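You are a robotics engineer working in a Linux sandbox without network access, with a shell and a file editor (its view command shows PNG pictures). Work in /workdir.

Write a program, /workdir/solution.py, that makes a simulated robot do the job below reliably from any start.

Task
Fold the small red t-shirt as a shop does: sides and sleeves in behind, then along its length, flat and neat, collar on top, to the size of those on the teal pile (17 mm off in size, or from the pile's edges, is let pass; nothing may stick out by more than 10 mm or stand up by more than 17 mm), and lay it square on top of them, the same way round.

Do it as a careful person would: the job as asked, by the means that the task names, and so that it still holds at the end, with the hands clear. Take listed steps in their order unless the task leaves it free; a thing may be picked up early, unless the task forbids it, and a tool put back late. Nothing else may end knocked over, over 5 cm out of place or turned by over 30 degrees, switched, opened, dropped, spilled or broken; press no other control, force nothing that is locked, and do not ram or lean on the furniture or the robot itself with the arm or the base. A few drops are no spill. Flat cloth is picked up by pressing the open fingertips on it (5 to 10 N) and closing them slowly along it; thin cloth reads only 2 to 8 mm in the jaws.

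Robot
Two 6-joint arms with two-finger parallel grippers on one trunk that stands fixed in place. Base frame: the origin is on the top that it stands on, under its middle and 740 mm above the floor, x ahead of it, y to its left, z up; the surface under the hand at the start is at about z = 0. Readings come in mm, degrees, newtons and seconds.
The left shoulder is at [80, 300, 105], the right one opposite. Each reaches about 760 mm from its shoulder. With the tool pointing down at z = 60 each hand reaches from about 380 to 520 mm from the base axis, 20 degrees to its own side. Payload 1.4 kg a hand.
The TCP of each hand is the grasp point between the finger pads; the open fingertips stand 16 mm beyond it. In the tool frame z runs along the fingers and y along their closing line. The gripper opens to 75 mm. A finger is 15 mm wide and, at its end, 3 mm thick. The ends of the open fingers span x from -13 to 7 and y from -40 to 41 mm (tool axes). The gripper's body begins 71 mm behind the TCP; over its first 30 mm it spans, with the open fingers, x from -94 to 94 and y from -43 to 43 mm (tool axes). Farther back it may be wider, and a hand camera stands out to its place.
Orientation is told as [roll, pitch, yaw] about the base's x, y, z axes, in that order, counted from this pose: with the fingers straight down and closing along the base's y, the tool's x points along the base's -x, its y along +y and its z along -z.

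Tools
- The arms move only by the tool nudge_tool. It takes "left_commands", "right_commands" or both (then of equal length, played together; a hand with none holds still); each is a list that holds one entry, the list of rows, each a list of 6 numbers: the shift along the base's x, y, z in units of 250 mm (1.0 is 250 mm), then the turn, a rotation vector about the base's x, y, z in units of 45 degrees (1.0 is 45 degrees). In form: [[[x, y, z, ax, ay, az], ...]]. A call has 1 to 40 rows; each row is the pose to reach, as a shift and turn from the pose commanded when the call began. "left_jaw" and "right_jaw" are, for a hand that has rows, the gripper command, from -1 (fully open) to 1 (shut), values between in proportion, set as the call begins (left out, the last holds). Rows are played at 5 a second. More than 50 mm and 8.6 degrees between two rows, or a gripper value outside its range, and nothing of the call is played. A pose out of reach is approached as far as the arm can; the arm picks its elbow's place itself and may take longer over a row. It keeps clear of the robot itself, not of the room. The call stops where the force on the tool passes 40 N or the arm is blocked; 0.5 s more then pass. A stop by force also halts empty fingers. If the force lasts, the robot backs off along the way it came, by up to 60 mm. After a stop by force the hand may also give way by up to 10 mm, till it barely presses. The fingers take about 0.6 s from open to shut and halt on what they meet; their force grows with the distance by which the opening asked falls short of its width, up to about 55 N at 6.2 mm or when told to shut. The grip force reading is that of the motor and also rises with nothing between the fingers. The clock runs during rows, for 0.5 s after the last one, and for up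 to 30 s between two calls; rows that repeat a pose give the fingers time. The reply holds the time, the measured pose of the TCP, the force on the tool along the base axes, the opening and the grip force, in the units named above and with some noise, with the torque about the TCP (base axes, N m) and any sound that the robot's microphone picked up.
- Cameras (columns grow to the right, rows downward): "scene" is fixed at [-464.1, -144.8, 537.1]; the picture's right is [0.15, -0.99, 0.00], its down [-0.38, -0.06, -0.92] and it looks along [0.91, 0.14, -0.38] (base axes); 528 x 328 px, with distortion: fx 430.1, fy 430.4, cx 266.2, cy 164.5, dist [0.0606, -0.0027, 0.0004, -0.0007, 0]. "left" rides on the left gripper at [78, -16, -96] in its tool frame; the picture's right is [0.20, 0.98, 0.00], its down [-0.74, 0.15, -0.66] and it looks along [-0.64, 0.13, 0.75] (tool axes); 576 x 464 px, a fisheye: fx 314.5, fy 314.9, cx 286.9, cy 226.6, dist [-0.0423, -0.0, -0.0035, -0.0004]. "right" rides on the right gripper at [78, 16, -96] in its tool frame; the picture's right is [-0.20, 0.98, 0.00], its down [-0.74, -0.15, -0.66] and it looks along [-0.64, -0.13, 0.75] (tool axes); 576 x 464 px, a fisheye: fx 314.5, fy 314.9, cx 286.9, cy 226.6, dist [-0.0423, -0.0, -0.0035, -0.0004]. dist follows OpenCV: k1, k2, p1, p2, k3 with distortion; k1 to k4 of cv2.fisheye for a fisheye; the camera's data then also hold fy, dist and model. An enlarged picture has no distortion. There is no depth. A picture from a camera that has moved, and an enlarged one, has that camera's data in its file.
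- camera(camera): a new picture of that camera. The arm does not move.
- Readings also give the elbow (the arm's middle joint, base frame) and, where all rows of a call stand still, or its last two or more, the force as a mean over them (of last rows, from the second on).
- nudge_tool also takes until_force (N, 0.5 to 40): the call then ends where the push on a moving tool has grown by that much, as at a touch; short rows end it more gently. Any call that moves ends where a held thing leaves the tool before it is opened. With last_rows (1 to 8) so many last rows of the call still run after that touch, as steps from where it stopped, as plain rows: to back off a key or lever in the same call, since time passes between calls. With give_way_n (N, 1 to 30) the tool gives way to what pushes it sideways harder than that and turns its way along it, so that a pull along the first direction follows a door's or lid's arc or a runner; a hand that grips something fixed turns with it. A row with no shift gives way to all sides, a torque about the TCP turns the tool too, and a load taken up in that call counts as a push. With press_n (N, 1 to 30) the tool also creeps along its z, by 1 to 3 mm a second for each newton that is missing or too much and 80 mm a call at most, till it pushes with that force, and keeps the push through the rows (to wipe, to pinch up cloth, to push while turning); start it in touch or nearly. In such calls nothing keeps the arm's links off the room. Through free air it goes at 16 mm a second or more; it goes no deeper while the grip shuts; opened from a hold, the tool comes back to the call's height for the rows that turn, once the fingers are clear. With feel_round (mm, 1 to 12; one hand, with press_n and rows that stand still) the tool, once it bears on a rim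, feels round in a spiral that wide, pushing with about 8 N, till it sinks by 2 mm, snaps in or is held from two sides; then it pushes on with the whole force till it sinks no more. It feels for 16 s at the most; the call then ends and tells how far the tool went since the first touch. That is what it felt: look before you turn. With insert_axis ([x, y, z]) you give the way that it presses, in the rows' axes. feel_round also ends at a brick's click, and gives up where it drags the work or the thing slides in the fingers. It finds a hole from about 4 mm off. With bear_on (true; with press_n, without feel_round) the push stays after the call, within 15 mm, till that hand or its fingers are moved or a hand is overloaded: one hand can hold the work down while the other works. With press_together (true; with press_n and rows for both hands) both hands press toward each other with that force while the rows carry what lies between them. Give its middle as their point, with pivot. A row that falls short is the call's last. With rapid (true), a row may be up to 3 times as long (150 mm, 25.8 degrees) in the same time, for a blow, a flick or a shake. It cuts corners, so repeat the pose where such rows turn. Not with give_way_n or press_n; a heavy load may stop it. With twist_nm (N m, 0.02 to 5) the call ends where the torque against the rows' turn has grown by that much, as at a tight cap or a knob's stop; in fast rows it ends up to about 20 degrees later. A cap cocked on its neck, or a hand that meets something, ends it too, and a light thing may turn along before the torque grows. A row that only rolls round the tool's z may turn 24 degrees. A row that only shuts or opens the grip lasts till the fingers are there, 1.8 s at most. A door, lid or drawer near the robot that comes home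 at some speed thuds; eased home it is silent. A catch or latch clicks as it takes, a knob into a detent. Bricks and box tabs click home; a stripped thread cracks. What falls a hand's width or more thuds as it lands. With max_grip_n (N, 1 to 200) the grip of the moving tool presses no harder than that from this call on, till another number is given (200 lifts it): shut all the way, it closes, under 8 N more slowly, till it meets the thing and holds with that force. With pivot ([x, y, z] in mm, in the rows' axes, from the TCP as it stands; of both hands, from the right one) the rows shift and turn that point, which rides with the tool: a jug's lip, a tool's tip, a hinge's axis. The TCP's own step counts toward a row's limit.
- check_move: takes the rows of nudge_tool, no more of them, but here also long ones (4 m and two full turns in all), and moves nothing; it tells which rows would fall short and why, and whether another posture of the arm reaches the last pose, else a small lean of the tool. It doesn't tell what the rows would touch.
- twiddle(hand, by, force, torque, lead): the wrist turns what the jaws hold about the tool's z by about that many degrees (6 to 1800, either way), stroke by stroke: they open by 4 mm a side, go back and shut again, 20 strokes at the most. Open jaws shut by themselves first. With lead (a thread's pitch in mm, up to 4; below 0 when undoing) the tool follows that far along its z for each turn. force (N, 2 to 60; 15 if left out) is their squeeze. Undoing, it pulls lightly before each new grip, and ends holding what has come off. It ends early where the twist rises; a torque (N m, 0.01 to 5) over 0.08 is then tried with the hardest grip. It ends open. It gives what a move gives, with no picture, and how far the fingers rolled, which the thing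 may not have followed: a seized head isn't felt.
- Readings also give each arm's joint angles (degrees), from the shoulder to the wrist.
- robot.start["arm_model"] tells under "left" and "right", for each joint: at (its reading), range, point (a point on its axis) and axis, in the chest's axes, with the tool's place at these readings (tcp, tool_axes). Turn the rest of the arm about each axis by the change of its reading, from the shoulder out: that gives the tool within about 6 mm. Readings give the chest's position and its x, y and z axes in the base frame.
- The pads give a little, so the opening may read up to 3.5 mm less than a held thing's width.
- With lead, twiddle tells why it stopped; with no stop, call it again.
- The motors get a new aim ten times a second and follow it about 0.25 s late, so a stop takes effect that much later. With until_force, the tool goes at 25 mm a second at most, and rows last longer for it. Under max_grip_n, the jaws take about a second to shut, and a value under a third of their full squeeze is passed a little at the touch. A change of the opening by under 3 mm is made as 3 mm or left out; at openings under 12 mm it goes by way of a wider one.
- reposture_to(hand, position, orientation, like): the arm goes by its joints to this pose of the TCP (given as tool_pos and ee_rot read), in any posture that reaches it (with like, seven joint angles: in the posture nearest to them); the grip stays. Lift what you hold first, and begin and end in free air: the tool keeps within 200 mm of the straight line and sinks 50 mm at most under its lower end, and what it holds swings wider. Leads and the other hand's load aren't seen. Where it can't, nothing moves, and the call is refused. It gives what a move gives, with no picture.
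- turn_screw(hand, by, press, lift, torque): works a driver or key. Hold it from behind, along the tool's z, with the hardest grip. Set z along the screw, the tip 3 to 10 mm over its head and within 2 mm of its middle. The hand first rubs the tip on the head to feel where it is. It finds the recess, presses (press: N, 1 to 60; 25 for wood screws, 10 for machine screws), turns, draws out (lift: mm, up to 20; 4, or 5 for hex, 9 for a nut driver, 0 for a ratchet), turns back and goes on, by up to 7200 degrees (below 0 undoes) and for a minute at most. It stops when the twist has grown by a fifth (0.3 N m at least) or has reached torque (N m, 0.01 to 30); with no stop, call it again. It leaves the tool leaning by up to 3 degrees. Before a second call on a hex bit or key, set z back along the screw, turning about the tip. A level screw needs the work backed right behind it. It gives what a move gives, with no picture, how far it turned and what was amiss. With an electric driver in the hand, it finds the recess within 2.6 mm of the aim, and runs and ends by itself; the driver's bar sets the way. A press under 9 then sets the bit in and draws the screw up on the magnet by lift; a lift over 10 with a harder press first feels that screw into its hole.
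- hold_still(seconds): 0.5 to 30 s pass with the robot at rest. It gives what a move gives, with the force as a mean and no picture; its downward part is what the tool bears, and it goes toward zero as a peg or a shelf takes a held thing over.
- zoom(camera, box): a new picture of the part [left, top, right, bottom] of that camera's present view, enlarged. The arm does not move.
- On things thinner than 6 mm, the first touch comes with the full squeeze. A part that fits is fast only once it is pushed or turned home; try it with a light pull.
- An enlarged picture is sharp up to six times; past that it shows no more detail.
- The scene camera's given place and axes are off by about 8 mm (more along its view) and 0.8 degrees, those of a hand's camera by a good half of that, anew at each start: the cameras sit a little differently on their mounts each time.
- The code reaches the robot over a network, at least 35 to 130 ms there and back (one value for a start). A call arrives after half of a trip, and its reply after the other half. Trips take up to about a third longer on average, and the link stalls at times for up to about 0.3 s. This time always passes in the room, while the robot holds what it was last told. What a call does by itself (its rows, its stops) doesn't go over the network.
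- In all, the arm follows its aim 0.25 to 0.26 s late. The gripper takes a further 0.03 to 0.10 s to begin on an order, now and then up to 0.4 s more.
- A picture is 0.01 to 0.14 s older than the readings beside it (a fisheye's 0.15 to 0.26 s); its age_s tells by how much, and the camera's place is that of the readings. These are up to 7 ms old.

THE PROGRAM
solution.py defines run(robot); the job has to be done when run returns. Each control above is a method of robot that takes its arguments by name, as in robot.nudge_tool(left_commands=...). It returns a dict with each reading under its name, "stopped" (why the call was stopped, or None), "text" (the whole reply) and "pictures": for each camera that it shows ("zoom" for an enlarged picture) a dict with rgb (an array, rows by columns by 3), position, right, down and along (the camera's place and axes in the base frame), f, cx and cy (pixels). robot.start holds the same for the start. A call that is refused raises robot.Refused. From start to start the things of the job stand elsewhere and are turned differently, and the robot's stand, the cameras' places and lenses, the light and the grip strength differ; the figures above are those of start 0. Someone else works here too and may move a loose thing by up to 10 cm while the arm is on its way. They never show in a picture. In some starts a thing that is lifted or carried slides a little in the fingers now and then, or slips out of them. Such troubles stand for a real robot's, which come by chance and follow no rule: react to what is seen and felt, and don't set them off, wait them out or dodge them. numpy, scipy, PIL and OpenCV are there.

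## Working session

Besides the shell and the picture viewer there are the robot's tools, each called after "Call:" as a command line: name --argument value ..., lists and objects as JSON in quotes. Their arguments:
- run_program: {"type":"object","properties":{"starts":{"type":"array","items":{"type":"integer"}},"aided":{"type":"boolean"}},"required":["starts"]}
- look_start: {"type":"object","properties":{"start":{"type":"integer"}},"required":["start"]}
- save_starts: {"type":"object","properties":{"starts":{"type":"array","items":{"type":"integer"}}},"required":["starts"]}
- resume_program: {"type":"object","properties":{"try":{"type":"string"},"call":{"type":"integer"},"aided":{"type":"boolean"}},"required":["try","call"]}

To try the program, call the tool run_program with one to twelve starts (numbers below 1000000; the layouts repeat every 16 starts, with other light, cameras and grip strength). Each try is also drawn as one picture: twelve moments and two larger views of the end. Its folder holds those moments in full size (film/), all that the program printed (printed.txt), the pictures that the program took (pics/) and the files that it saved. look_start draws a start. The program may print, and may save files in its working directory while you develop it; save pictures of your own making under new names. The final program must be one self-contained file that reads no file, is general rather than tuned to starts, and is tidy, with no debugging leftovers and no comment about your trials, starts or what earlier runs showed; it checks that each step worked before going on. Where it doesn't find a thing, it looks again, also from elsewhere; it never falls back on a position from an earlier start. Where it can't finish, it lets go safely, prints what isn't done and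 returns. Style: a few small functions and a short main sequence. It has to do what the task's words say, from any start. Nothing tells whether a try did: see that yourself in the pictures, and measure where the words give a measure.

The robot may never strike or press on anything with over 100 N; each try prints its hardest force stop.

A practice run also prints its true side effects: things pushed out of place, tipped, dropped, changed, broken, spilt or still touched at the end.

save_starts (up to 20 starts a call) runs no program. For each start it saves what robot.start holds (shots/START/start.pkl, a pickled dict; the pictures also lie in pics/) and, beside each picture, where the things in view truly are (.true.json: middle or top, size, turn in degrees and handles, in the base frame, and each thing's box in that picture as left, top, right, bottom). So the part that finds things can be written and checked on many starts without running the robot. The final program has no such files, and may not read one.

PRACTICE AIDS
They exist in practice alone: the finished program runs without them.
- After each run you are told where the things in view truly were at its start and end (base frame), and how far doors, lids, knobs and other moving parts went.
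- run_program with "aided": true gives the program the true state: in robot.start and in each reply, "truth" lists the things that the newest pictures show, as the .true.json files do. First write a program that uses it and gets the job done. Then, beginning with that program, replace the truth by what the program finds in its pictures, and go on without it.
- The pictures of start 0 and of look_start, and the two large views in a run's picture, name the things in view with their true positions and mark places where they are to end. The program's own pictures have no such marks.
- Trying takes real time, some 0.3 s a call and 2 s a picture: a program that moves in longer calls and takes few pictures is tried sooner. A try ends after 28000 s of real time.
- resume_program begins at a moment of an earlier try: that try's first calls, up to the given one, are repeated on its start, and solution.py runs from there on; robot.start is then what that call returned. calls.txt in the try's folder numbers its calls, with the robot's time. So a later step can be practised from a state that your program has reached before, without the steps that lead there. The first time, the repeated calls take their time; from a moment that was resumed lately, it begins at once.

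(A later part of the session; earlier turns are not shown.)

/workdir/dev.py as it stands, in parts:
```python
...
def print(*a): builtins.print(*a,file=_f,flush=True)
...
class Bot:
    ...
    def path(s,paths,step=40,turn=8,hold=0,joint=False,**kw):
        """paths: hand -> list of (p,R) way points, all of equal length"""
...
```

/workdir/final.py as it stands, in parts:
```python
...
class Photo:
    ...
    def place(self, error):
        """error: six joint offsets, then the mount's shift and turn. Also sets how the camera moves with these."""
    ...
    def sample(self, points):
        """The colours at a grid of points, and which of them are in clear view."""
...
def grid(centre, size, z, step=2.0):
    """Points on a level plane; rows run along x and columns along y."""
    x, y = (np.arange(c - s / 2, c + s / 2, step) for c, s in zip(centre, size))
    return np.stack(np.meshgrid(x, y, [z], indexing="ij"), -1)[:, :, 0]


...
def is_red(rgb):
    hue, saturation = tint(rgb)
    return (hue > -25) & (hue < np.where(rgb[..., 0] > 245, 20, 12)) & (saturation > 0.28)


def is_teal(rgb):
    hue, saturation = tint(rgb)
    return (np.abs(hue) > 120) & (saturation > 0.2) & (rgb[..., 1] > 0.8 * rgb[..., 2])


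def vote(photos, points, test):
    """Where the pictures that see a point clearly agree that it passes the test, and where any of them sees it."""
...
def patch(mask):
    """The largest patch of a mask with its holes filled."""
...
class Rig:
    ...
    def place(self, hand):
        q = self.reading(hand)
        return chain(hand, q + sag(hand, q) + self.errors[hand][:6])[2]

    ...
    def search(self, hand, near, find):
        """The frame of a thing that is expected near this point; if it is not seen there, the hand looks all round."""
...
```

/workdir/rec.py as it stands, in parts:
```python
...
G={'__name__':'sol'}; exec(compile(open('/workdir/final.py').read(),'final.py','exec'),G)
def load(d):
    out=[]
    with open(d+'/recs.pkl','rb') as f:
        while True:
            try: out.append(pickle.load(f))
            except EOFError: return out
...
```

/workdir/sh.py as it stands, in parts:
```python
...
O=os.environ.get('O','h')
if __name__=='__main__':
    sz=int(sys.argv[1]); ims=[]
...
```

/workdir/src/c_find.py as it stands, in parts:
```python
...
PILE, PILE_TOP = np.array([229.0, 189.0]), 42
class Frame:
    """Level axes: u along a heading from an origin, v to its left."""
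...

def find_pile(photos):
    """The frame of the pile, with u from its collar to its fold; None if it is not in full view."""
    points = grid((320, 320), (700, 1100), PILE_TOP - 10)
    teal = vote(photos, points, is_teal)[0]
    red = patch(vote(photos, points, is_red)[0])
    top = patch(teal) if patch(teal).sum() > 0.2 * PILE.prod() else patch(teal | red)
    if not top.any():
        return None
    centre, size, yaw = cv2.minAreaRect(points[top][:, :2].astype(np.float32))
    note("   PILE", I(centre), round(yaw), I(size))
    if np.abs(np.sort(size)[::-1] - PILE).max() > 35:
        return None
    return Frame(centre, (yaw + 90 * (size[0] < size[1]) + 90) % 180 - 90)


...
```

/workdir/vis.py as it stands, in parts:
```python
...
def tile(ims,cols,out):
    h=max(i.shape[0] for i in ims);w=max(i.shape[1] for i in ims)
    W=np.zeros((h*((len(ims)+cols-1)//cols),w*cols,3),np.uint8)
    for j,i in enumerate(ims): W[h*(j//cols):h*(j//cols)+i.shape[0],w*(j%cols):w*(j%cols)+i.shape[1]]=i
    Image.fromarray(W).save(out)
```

View /workdir/v/a.png

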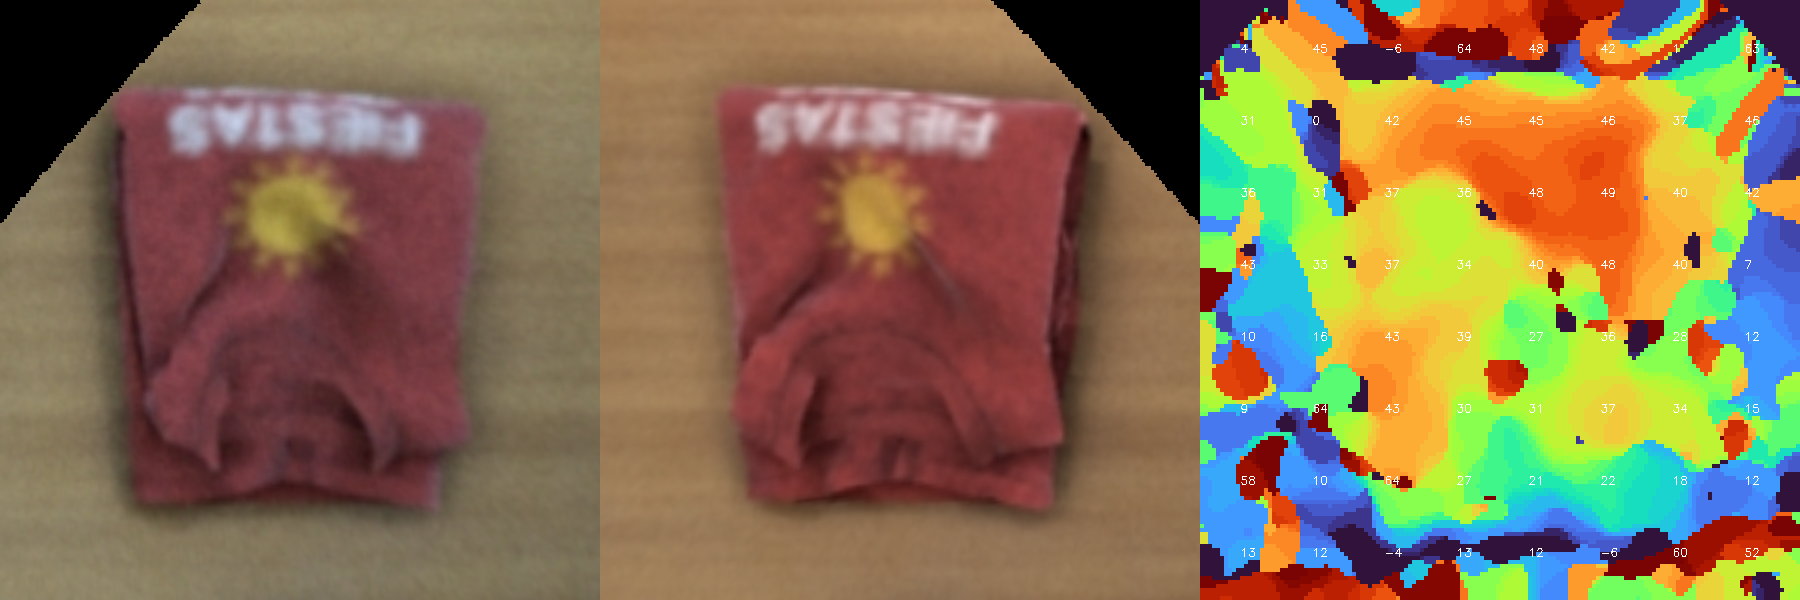

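```bash
cd /workdir
cat rec.py; grep -n "def vote" -A28 src/b_see.py; grep -n "def is_red" -B1 -A14 src/b_see.py; grep -n "def grid" -A8 src/b_see.py; cat pk.py
```

```text
import pickle,cv2,numpy as np,sys,os,glob
sys.path.insert(0,'/workdir')
import vis
G={'__name__':'sol'}; exec(compile(open('/workdir/final.py').read(),'final.py','exec'),G)
def load(d):
    out=[]
    with open(d+'/recs.pkl','rb') as f:
        while True:
            try: out.append(pickle.load(f))
            except EOFError: return out
def photo(r):
    p=dict(r['pic']); p['rgb']=cv2.imdecode(p['rgb'],1); return G['Photo'](r['hand'],r['q'],p).place(r['errors'][r['hand']])
def scene(r): return cv2.imdecode(r['scene'],1)
def top(photos,z=4,centre=(350,30),size=(560,760),step=2.):
    pts=G['grid'](centre,size,z,step); tot=0; W=1e-9
    for p in photos:
        rgb,clear=p.sample(pts); w=clear*(G['unit'](p.eye-pts)[...,2]**20); tot=tot+rgb*w[...,None]; W=W+w
    return np.ascontiguousarray((tot/W[...,None]).astype(np.uint8)[::-1,::-1]),(lambda xy:(int((centre[1]+size[1]/2-xy[1])/step),int((centre[0]+size[0]/2-xy[0])/step)))
def marks(im,px,t):
    if isinstance(t,list): t=next((x for x in t if 'red' in x['name']),None)
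    if not t: return im
    for c,n in zip(t['own_corners']+[t['neck']],'HhSsN'):
        cv2.circle(im,px(c),2,(255,255,0),-1); cv2.putText(im,n,px(c),0,.45,(255,255,255))
    return im
73:def vote(photos, points, test):
74-    """Where the pictures that see a point clearly agree that it passes the test, and where any of them sees it."""
75-    yes, seen = np.zeros(points.shape[:2]), np.zeros(points.shape[:2])
76-    for photo in photos:
77-        rgb, clear = photo.sample(points)
78-        weight = clear * (unit(photo.eye - points)[..., 2] ** 6)
79-        yes += weight * test(rgb)
80-        seen += weight
81-    return yes > 0.5 * seen, seen > 0.02
82-
83-
84-def patch(mask):
85-    """The largest patch of a mask with its holes filled."""
86-    mask = cv2.morphologyEx(mask.astype(np.uint8), cv2.MORPH_OPEN, np.ones((3, 3)))
87-    outlines = cv2.findContours(cv2.morphologyEx(mask, cv2.MORPH_CLOSE, np.ones((3, 3))), cv2.RETR_EXTERNAL, cv2.CHAIN_APPROX_NONE)[0]
88-    filled = np.zeros_like(mask)
89-    if outlines:
90-        cv2.drawContours(filled, [max(outlines, key=cv2.contourArea)], -1, 1, -1)
91-    return filled > 0
92-
93-
94-# ---------------------------------------------------------------- calibration
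95-
96-ERROR_SPREAD = np.tile([1.2, 0.6, 0.8, 2.5, 1.7, 2.2, 3.5, 3.5, 3.5, 0.3, 0.3, 0.3], 2)
97-
98-
99-def match_features(photos):
100-    """Rows of (photo, other photo, ray, other ray) for points that both show."""
101-    sift, found, rows = cv2.SIFT_create(1000, contrastThreshold=0.012), [], []
62-
63:def is_red(rgb):
64-    hue, saturation = tint(rgb)
65-    return (hue > -25) & (hue < np.where(rgb[..., 0] > 245, 20, 12)) & (saturation > 0.28)
66-
67-
68-def is_teal(rgb):
69-    hue, saturation = tint(rgb)
70-    return (np.abs(hue) > 120) & (saturation > 0.2) & (rgb[..., 1] > 0.8 * rgb[..., 2])
71-
72-
73-def vote(photos, points, test):
74-    """Where the pictures that see a point clearly agree that it passes the test, and where any of them sees it."""
75-    yes, seen = np.zeros(points.shape[:2]), np.zeros(points.shape[:2])
76-    for photo in photos:
77-        rgb, clear = photo.sample(points)
50:def grid(centre, size, z, step=2.0):
51-    """Points on a level plane; rows run along x and columns along y."""
52-    x, y = (np.arange(c - s / 2, c + s / 2, step) for c, s in zip(centre, size))
53-    return np.stack(np.meshgrid(x, y, [z], indexing="ij"), -1)[:, :, 0]
54-
55-
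56-def tint(rgb):
57-    """Hue in degrees from red, and saturation."""
58-    r, g, b = np.moveaxis(cv2.GaussianBlur(rgb, (0, 0), 0.6), -1, 0)
"""pk.py SIZE RUNPREFIX...: top view + height map of each look at the pile (P=regex on where)"""
from hmap import *
import re
sz=int(sys.argv[1]); ims=[]; pat=os.environ.get('P','inspect'); last=os.environ.get('L')
for a in sys.argv[2:]:
  for d in sorted(glob.glob(f'runs/{a}*')):
    R=[r for r in load(d) if 'pic' in r and re.search(pat,r['where'])]; groups=[]
    for r in R:
        if groups and r['n']-groups[-1][-1]['n']<=3 and r['where']==groups[-1][-1]['where']: groups[-1].append(r)
        else: groups.append([r])
    for g in (groups[-1:] if last else groups):
        P=[photo(r) for r in g]; pts=G['grid']((320,420),(700,900),50); m=G['patch'](G['vote'](P,pts,G['is_teal'])[0]|G['vote'](P,pts,G['is_red'])[0]*('inspect' in pat or 'return' in pat))
        if not m.any(): continue
        c=pts[m][:,:2].mean(0); T=next((r['truth'] for r in g[::-1] if r['truth']),None); t=next((x for x in (T or []) if 'red' in x['name']),None)
        im,px=top(P,55,c,(320,320),320/sz); marks(im,px,t); cv2.putText(im,f"{d.split('start')[1]}:{g[0]['n']} top {t and t['top_z']}",(2,12),0,.45,(0,0,0)); ims.append(im)
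        if 'h' in os.environ.get('O','h'): ims.append(show(P,c,(320,320),42,sz))
vis.tile(ims,min(len(ims),1800//sz),'v/a.png')
```

```bash
cd /workdir; cat > fp.py <<'EOF'
from rec import *
import re,time
g=G; Frame,grid,vote,patch,is_teal,is_red,PILE,PILE_TOP=[G[k] for k in 'Frame grid vote patch is_teal is_red PILE PILE_TOP'.split()]
G['note']=lambda *a:None; G['I']=lambda v:''
def new(photos, levels=(6,22,36), size=(218,182)):
    points = grid((320, 320), (700, 1100), PILE_TOP - 10)
    teal = patch(vote(photos, points, is_teal)[0])
    rough = teal if teal.sum() > 0.2 * PILE.prod() else patch(vote(photos, points, lambda rgb: is_teal(rgb) | is_red(rgb))[0])
    if not rough.any(): return None
    centre = points[rough][:, :2].mean(0)
    teal, bare = False, False
    for z in levels:
        points = grid(centre, (440, 440), z)
        for photo in photos:
            rgb, clear = photo.sample(points)
            teal = teal | clear & is_teal(rgb)
            bare = bare | clear & ~patch(is_teal(rgb) | is_red(rgb) | ~clear)
    evidence = np.where(bare, -1, teal).astype(np.float32)
    local, best = grid((0, 0), (322, 322), 0)[..., :2] + 1, (-1e9, None)
    for yaw in range(-44, 45):
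        depth = (np.array(size) / 2 - np.abs(Frame((0, 0), yaw).local(local))).min(-1)
        fit = cv2.matchTemplate(evidence, (depth * np.exp(-(depth / 8) ** 2)).astype(np.float32), cv2.TM_CCORR)/ (depth * np.exp(-(depth / 8) ** 2))[depth>0].sum()
        r, c = np.unravel_index(fit.argmax(), fit.shape)
        if fit[r, c] > best[0]: best = fit[r, c], Frame(points[r + 80, c + 80, :2], yaw)
    return best+(evidence,centre)
if __name__=='__main__':
  ims=[]
  for d in sorted(sum([glob.glob(f'runs/{a}*') for a in sys.argv[2:]],[])):
    R=[r for r in load(d) if 'pic' in r and re.search(sys.argv[1],r['where']) and r['hand']=='left' and 'look_at' in r['where']]; groups=[]
    for r in R:
        if groups and r['n']-groups[-1][-1]['n']<=2 and r['where']==groups[-1][-1]['where']: groups[-1].append(r)
        else: groups.append([r])
    for gr in groups:
        P=[photo(r) for r in gr]; T=sorted({x['name']+str(x['centre'][2]):x for r in gr for x in (r['truth'] or []) if 'teal' in x['name']}.values(),key=lambda x:-x['centre'][2])
        o=G['find_pile'](P); t=time.time(); n=new(P)
        f=lambda F:F and np.round([*F.origin,F.angle]).astype(int).tolist()
        print(d[5:8],d[-2:],gr[0]['n'],gr[0]['where'][:28],'old',f(o),'new',n and (f(n[1]),round(float(n[0]),2)),'true',[(x['centre'][:2],round([v for k,v in x.items() if 'turn' in k or 'yaw' in k][0]-90)) for x in T[:2]])
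        if n:
            im=np.repeat(((n[2][::-1,::-1]+1)*127).astype(np.uint8)[...,None],3,2).copy(); px=lambda xy:(int((n[3][1]+220-xy[1])/2),int((n[3][0]+220-xy[0])/2))
            cv2.polylines(im,[np.array([px(n[1](a*109,b*91)) for a,b in((1,1),(1,-1),(-1,-1),(-1,1))])],True,(255,0,0)); cv2.putText(im,f"{d[-2:]}:{gr[0]['n']}",(2,12),0,.45,(0,255,0)); ims.append(im)
  vis.tile(ims[:32],8,'v/a.png')
EOF
python3 fp.py 'stack|return|inspect' 027 029 030 2>&1 | cut -c1-200 | head -50
```

```text
027 35 305 stack/inspect_pack/look_at old None new ([386, 216, 8], 0.67) true [([367.0, 214.0], 5), ([365.0, 216.0], 2)]
027 35 318 stack/inspect_pack/look_at old None new ([386, 219, 7], 0.66) true [([367.0, 214.0], 5), ([365.0, 216.0], 2)]
027 35 340 stack/inspect_pack/look_at old None new ([386, 216, 9], 0.65) true [([367.0, 214.0], 5), ([365.0, 216.0], 2)]
027 35 362 stack/inspect_pack/look_at old None new ([386, 217, 9], 0.69) true [([367.0, 214.0], 5), ([365.0, 216.0], 2)]
027 35 370 return_pile/search/look_at old [379, 208, 6] new ([388, 217, 8], 0.68) true [([367.0, 214.0], 5), ([365.0, 216.0], 2)]
027 35 381 return_pile/move_pile/search old None new ([393, 430, -14], 0.69) true [([381.0, 440.0], -11), ([376.0, 396.0], -16)]
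029 35 102 stack/search/look_at old [371, 451, -12] new ([312, 392, -2], 0.15) true [([376.0, 454.0], -12), ([379.0, 466.0], -14)]
029 35 114 stack/move_pile/search/look_ old [367, 207, 4] new ([366, 210, 8], 1.24) true [([370.0, 211.0], 3), ([369.0, 213.0], 1)]
029 35 149 stack/inspect_pack/look_at old [368, 222, -90] new ([377, 193, 1], 0.73) true [([370.0, 211.0], 3), ([369.0, 213.0], 1)]
029 35 157 return_pile/search/look_at old [370, 223, -90] new ([377, 192, 1], 0.73) true [([370.0, 211.0], 3), ([369.0, 213.0], 1)]
030 35 108 stack/search/look_at old [371, 452, -10] new ([312, 392, -2], 0.15) true [([376.0, 454.0], -12), ([379.0, 466.0], -14)]
030 35 119 stack/move_pile/search/look_ old [392, 227, 5] new ([390, 232, 9], 1.18) true [([395.0, 230.0], 4), ([393.0, 232.0], 2)]
030 35 130 stack/move_pile/search/look_ old [413, 3, 7] new ([354, -57, -2], 0.15) true [([417.0, 6.0], 7), ([414.0, 14.0], 5)]
```

View /workdir/v/a.png

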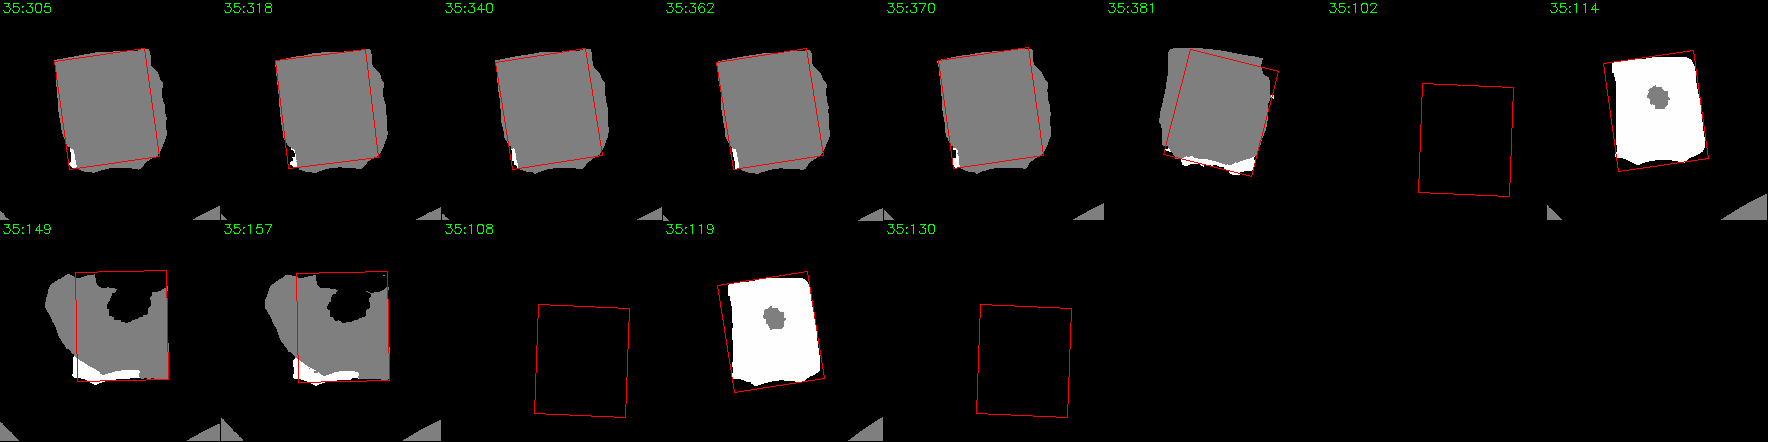

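```bash
cd /workdir; sed -n 1,48p src/b_see.py; cat > /tmp/v.py <<'EOF'
import sys; sys.path.insert(0,'/workdir')
from rec import *
R=[r for r in load('/workdir/runs/031_start35') if 'pic' in r]
for c in (180,0),(446,0):
  for sw in (-35,-25,-15,-5,3,12,20,30):
    r=dict(next(x for x in R[::-1] if x['hand']=='left')); r['q']=np.array([sw,*G['ABOVE']],float); p=photo(r)
    pts=G['grid'](c,(250,220),40); cl=p.sample(pts)[1]
    q=r['q']; print(c,sw,p.eye.round(),round(cl.mean(),2),'clearance',round(G['clearance']({'left':q,'right':q})),round(G['clearance']({'left':q,'right':np.array([-35,*G['ABOVE']],float)})))
EOF
python3 /tmp/v.py
```

```text
# ---------------------------------------------------------------- pictures

GRIPPER = np.array([(-97, -87), (-267, 73), (-227, 173), (-187, 240), (183, 240), (218, 153), (208, 78), (91, -55),
                    (63, -32), (43, 123), (-17, 123), (-37, 153), (-107, 148), (-82, 23), (-67, -72)]) / 314.5


class Photo:
    """A hand camera's picture; place() sets where the camera truly was."""

    def __init__(self, hand, q, picture):
        self.hand, self.q, self.sag, self.rgb = hand, q, sag(hand, q), picture["rgb"]
        self.focal = np.array([picture["f"], picture["fy"]])
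        self.centre = np.array([picture["cx"], picture["cy"]])
        self.lens = np.r_[picture["dist"][::-1], 1]
        p, R = chain(hand, q)[2:]
        self.mount = R.T @ (picture["position"] - p), R.T @ np.c_[picture["right"], picture["down"], picture["along"]]
        self.clear = np.zeros(self.rgb.shape[:2], np.uint8)
        cv2.circle(self.clear, self.centre.astype(int), int(0.98 * self.focal[0]), 1, -1)
        cv2.fillPoly(self.clear, [(GRIPPER * [SIDE[hand], 1] * self.focal + self.centre).astype(np.int32)], 0)

    def place(self, error):
        """error: six joint offsets, then the mount's shift and turn. Also sets how the camera moves with these."""
        axes, points, p, R = chain(self.hand, self.q + self.sag + error[:6])
        self.eye = p + R @ (self.mount[0] + error[6:9])
        self.axes = R @ self.mount[1] @ Rotation.from_rotvec(error[9:], degrees=True).as_matrix()
        self.slope = np.block([[np.radians(axes.T), 0 * R, np.radians(self.axes)],
                               [np.radians(np.cross(axes, self.eye - points).T), R, 0 * R]])
        return self

    def rays(self, pixels):
        xy = (pixels - self.centre) / self.focal
        angle = bent = np.linalg.norm(xy, axis=1) + 1e-9
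        for _ in range(6):
            angle = bent / np.polyval(self.lens, angle ** 2)
        return np.c_[xy * (np.sin(angle) / bent)[:, None], np.cos(angle)]

    def sample(self, points):
        """The colours at a grid of points, and which of them are in clear view."""
        local = (points - self.eye) @ self.axes
        off = np.hypot(local[..., 0], local[..., 1]) + 1e-9
        angle = np.minimum(np.arctan2(off, local[..., 2]), 1.3)
        scale = angle * np.polyval(self.lens, angle ** 2) / off
        pixels = (local[..., :2] * scale[..., None] * self.focal + self.centre).astype(np.float32)
        return (cv2.remap(self.rgb, pixels, None, cv2.INTER_LINEAR).astype(np.float32),
                cv2.remap(self.clear, pixels, None, cv2.INTER_NEAREST) > 0)

(180, 0) -35 [257. 157. 531.] 1.0 clearance 400 400
(180, 0) -25 [257. 156. 528.] 1.0 clearance 408 404
(180, 0) -15 [256. 155. 526.] 1.0 clearance 417 409
(180, 0) -5 [256. 154. 524.] 1.0 clearance 425 413
(180, 0) 3 [255. 154. 523.] 1.0 clearance 392 417
(180, 0) 12 [255. 153. 521.] 1.0 clearance 326 420
(180, 0) 20 [254. 153. 520.] 1.0 clearance 270 390
(180, 0) 30 [253. 152. 519.] 1.0 clearance 205 354
(446, 0) -35 [257. 157. 531.] 0.9 clearance 400 400
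(446, 0) -25 [257. 156. 528.] 0.91 clearance 408 404
(446, 0) -15 [256. 155. 526.] 0.92 clearance 417 409
(446, 0) -5 [256. 154. 524.] 0.92 clearance 425 413
(446, 0) 3 [255. 154. 523.] 0.93 clearance 392 417
(446, 0) 12 [255. 153. 521.] 0.94 clearance 326 420
(446, 0) 20 [254. 153. 520.] 0.95 clearance 270 390
(446, 0) 30 [253. 152. 519.] 0.95 clearance 205 354
```

```bash
cd /workdir; cat > /tmp/v.py <<'EOF'
import sys; sys.path.insert(0,'/workdir')
from rec import *
R=[r for r in load('/workdir/runs/031_start35') if 'pic' in r]
r=next(x for x in R[::-1] if x['hand']=='left')
for A in G['ABOVE'],[10,68,62,51,89],[20,50,45,30,89],[-25,50,75,60,89]:
  for sw in (-35,-25,-15,-5,3,12,20,30):
    p=photo(r); q=p.q=np.array([sw,*A],float); p.sag=G['sag']('left',q); p.place(r['errors']['left'])
    print(A[0],sw,p.eye.round(),G['chain']('left',q)[2].round(),[round(p.sample(G['grid'](c,(250,220),z))[1].mean(),2) for c,z in(((180,0),40),((446,0),80))],'clearance',round(G['clearance']({'left':q,'right':q})))
EOF
python3 /tmp/v.py | head -8
```

```text
-10 -35 [303. 305. 522.] [355. 337. 411.] [np.float64(0.21), np.float64(0.84)] clearance 400
-10 -25 [300. 262. 522.] [356. 285. 411.] [np.float64(0.47), np.float64(0.99)] clearance 408
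-10 -15 [290. 221. 522.] [349. 234. 411.] [np.float64(0.72), np.float64(1.0)] clearance 417
-10 -5 [273. 183. 522.] [333. 185. 411.] [np.float64(0.93), np.float64(1.0)] clearance 425
-10 3 [254. 154. 522.] [315. 148. 411.] [np.float64(1.0), np.float64(0.95)] clearance 392
-10 12 [229. 125. 522.] [288. 110. 411.] [np.float64(0.97), np.float64(0.92)] clearance 326
-10 20 [203. 104. 522.] [259.  80. 411.] [np.float64(0.86), np.float64(0.94)] clearance 270
-10 30 [167.  82. 522.] [218.  49. 411.] [np.float64(0.67), np.float64(0.97)] clearance 205
```

```bash
cd /workdir; sed -i 's/^for A in .*/for A in [25,80,82,51,89],[30,60,80,51,89],[35,50,75,51,89],[30,45,85,51,89],[40,40,80,51,89]:/; s/for sw in (-35,-25,-15,-5,3,12,20,30)/for sw in (-20,-10,0)/; s/\[round(p.sample(G\[.grid.\](c,(250,220),z))\[1\].mean(),2)/[float(round(p.sample(G["grid"](c,(250,220),z))[1].mean(),2))/' /tmp/v.py; python3 /tmp/v.py; sed -n 40,114p src/a_arm.py | grep -n "LIMITS\|TOUCH\|TOOL =" | head
```

```text
25 -20 [485. 310. 284.] [447. 293. 165.] [1.0, 0.35] clearance 520
25 -10 [480. 236. 284.] [440. 226. 165.] [1.0, 0.37] clearance 476
25 0 [463. 164. 284.] [422. 161. 165.] [1.0, 0.54] clearance 415
30 -20 [511. 320. 345.] [508. 315. 221.] [0.49, 0.6] clearance 534
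30 -10 [508. 241. 345.] [504. 237. 221.] [0.74, 0.73] clearance 483
30 0 [491. 164. 345.] [487. 161. 221.] [0.96, 0.88] clearance 415
35 -20 [531. 327. 359.] [549. 330. 237.] [0.02, 0.45] clearance 547
35 -10 [528. 245. 359.] [547. 245. 237.] [0.16, 0.76] clearance 490
35 0 [512. 164. 359.] [530. 161. 237.] [0.41, 0.96] clearance 415
30 -20 [496. 314. 413.] [514. 317. 290.] [0.3, 0.81] clearance 534
30 -10 [492. 238. 413.] [510. 238. 290.] [0.56, 0.93] clearance 483
30 0 [475. 164. 413.] [492. 161. 290.] [0.78, 1.0] clearance 415
40 -20 [541. 330. 366.] [558. 334. 244.] [0.01, 0.46] clearance 560
40 -10 [538. 246. 366.] [557. 247. 244.] [0.15, 0.79] clearance 496
40 0 [522. 164. 366.] [540. 161. 244.] [0.39, 0.98] clearance 415
14:TOOL = np.array([44, 0, 166.3])
15:LIMITS = np.array([[-148, 173], [-88, 118], [2, 175], [-88, 88], [2, 178], [-118, 118]])
18:TOUCH = 16                                       # the TCP's height with the fingertips on the table
```

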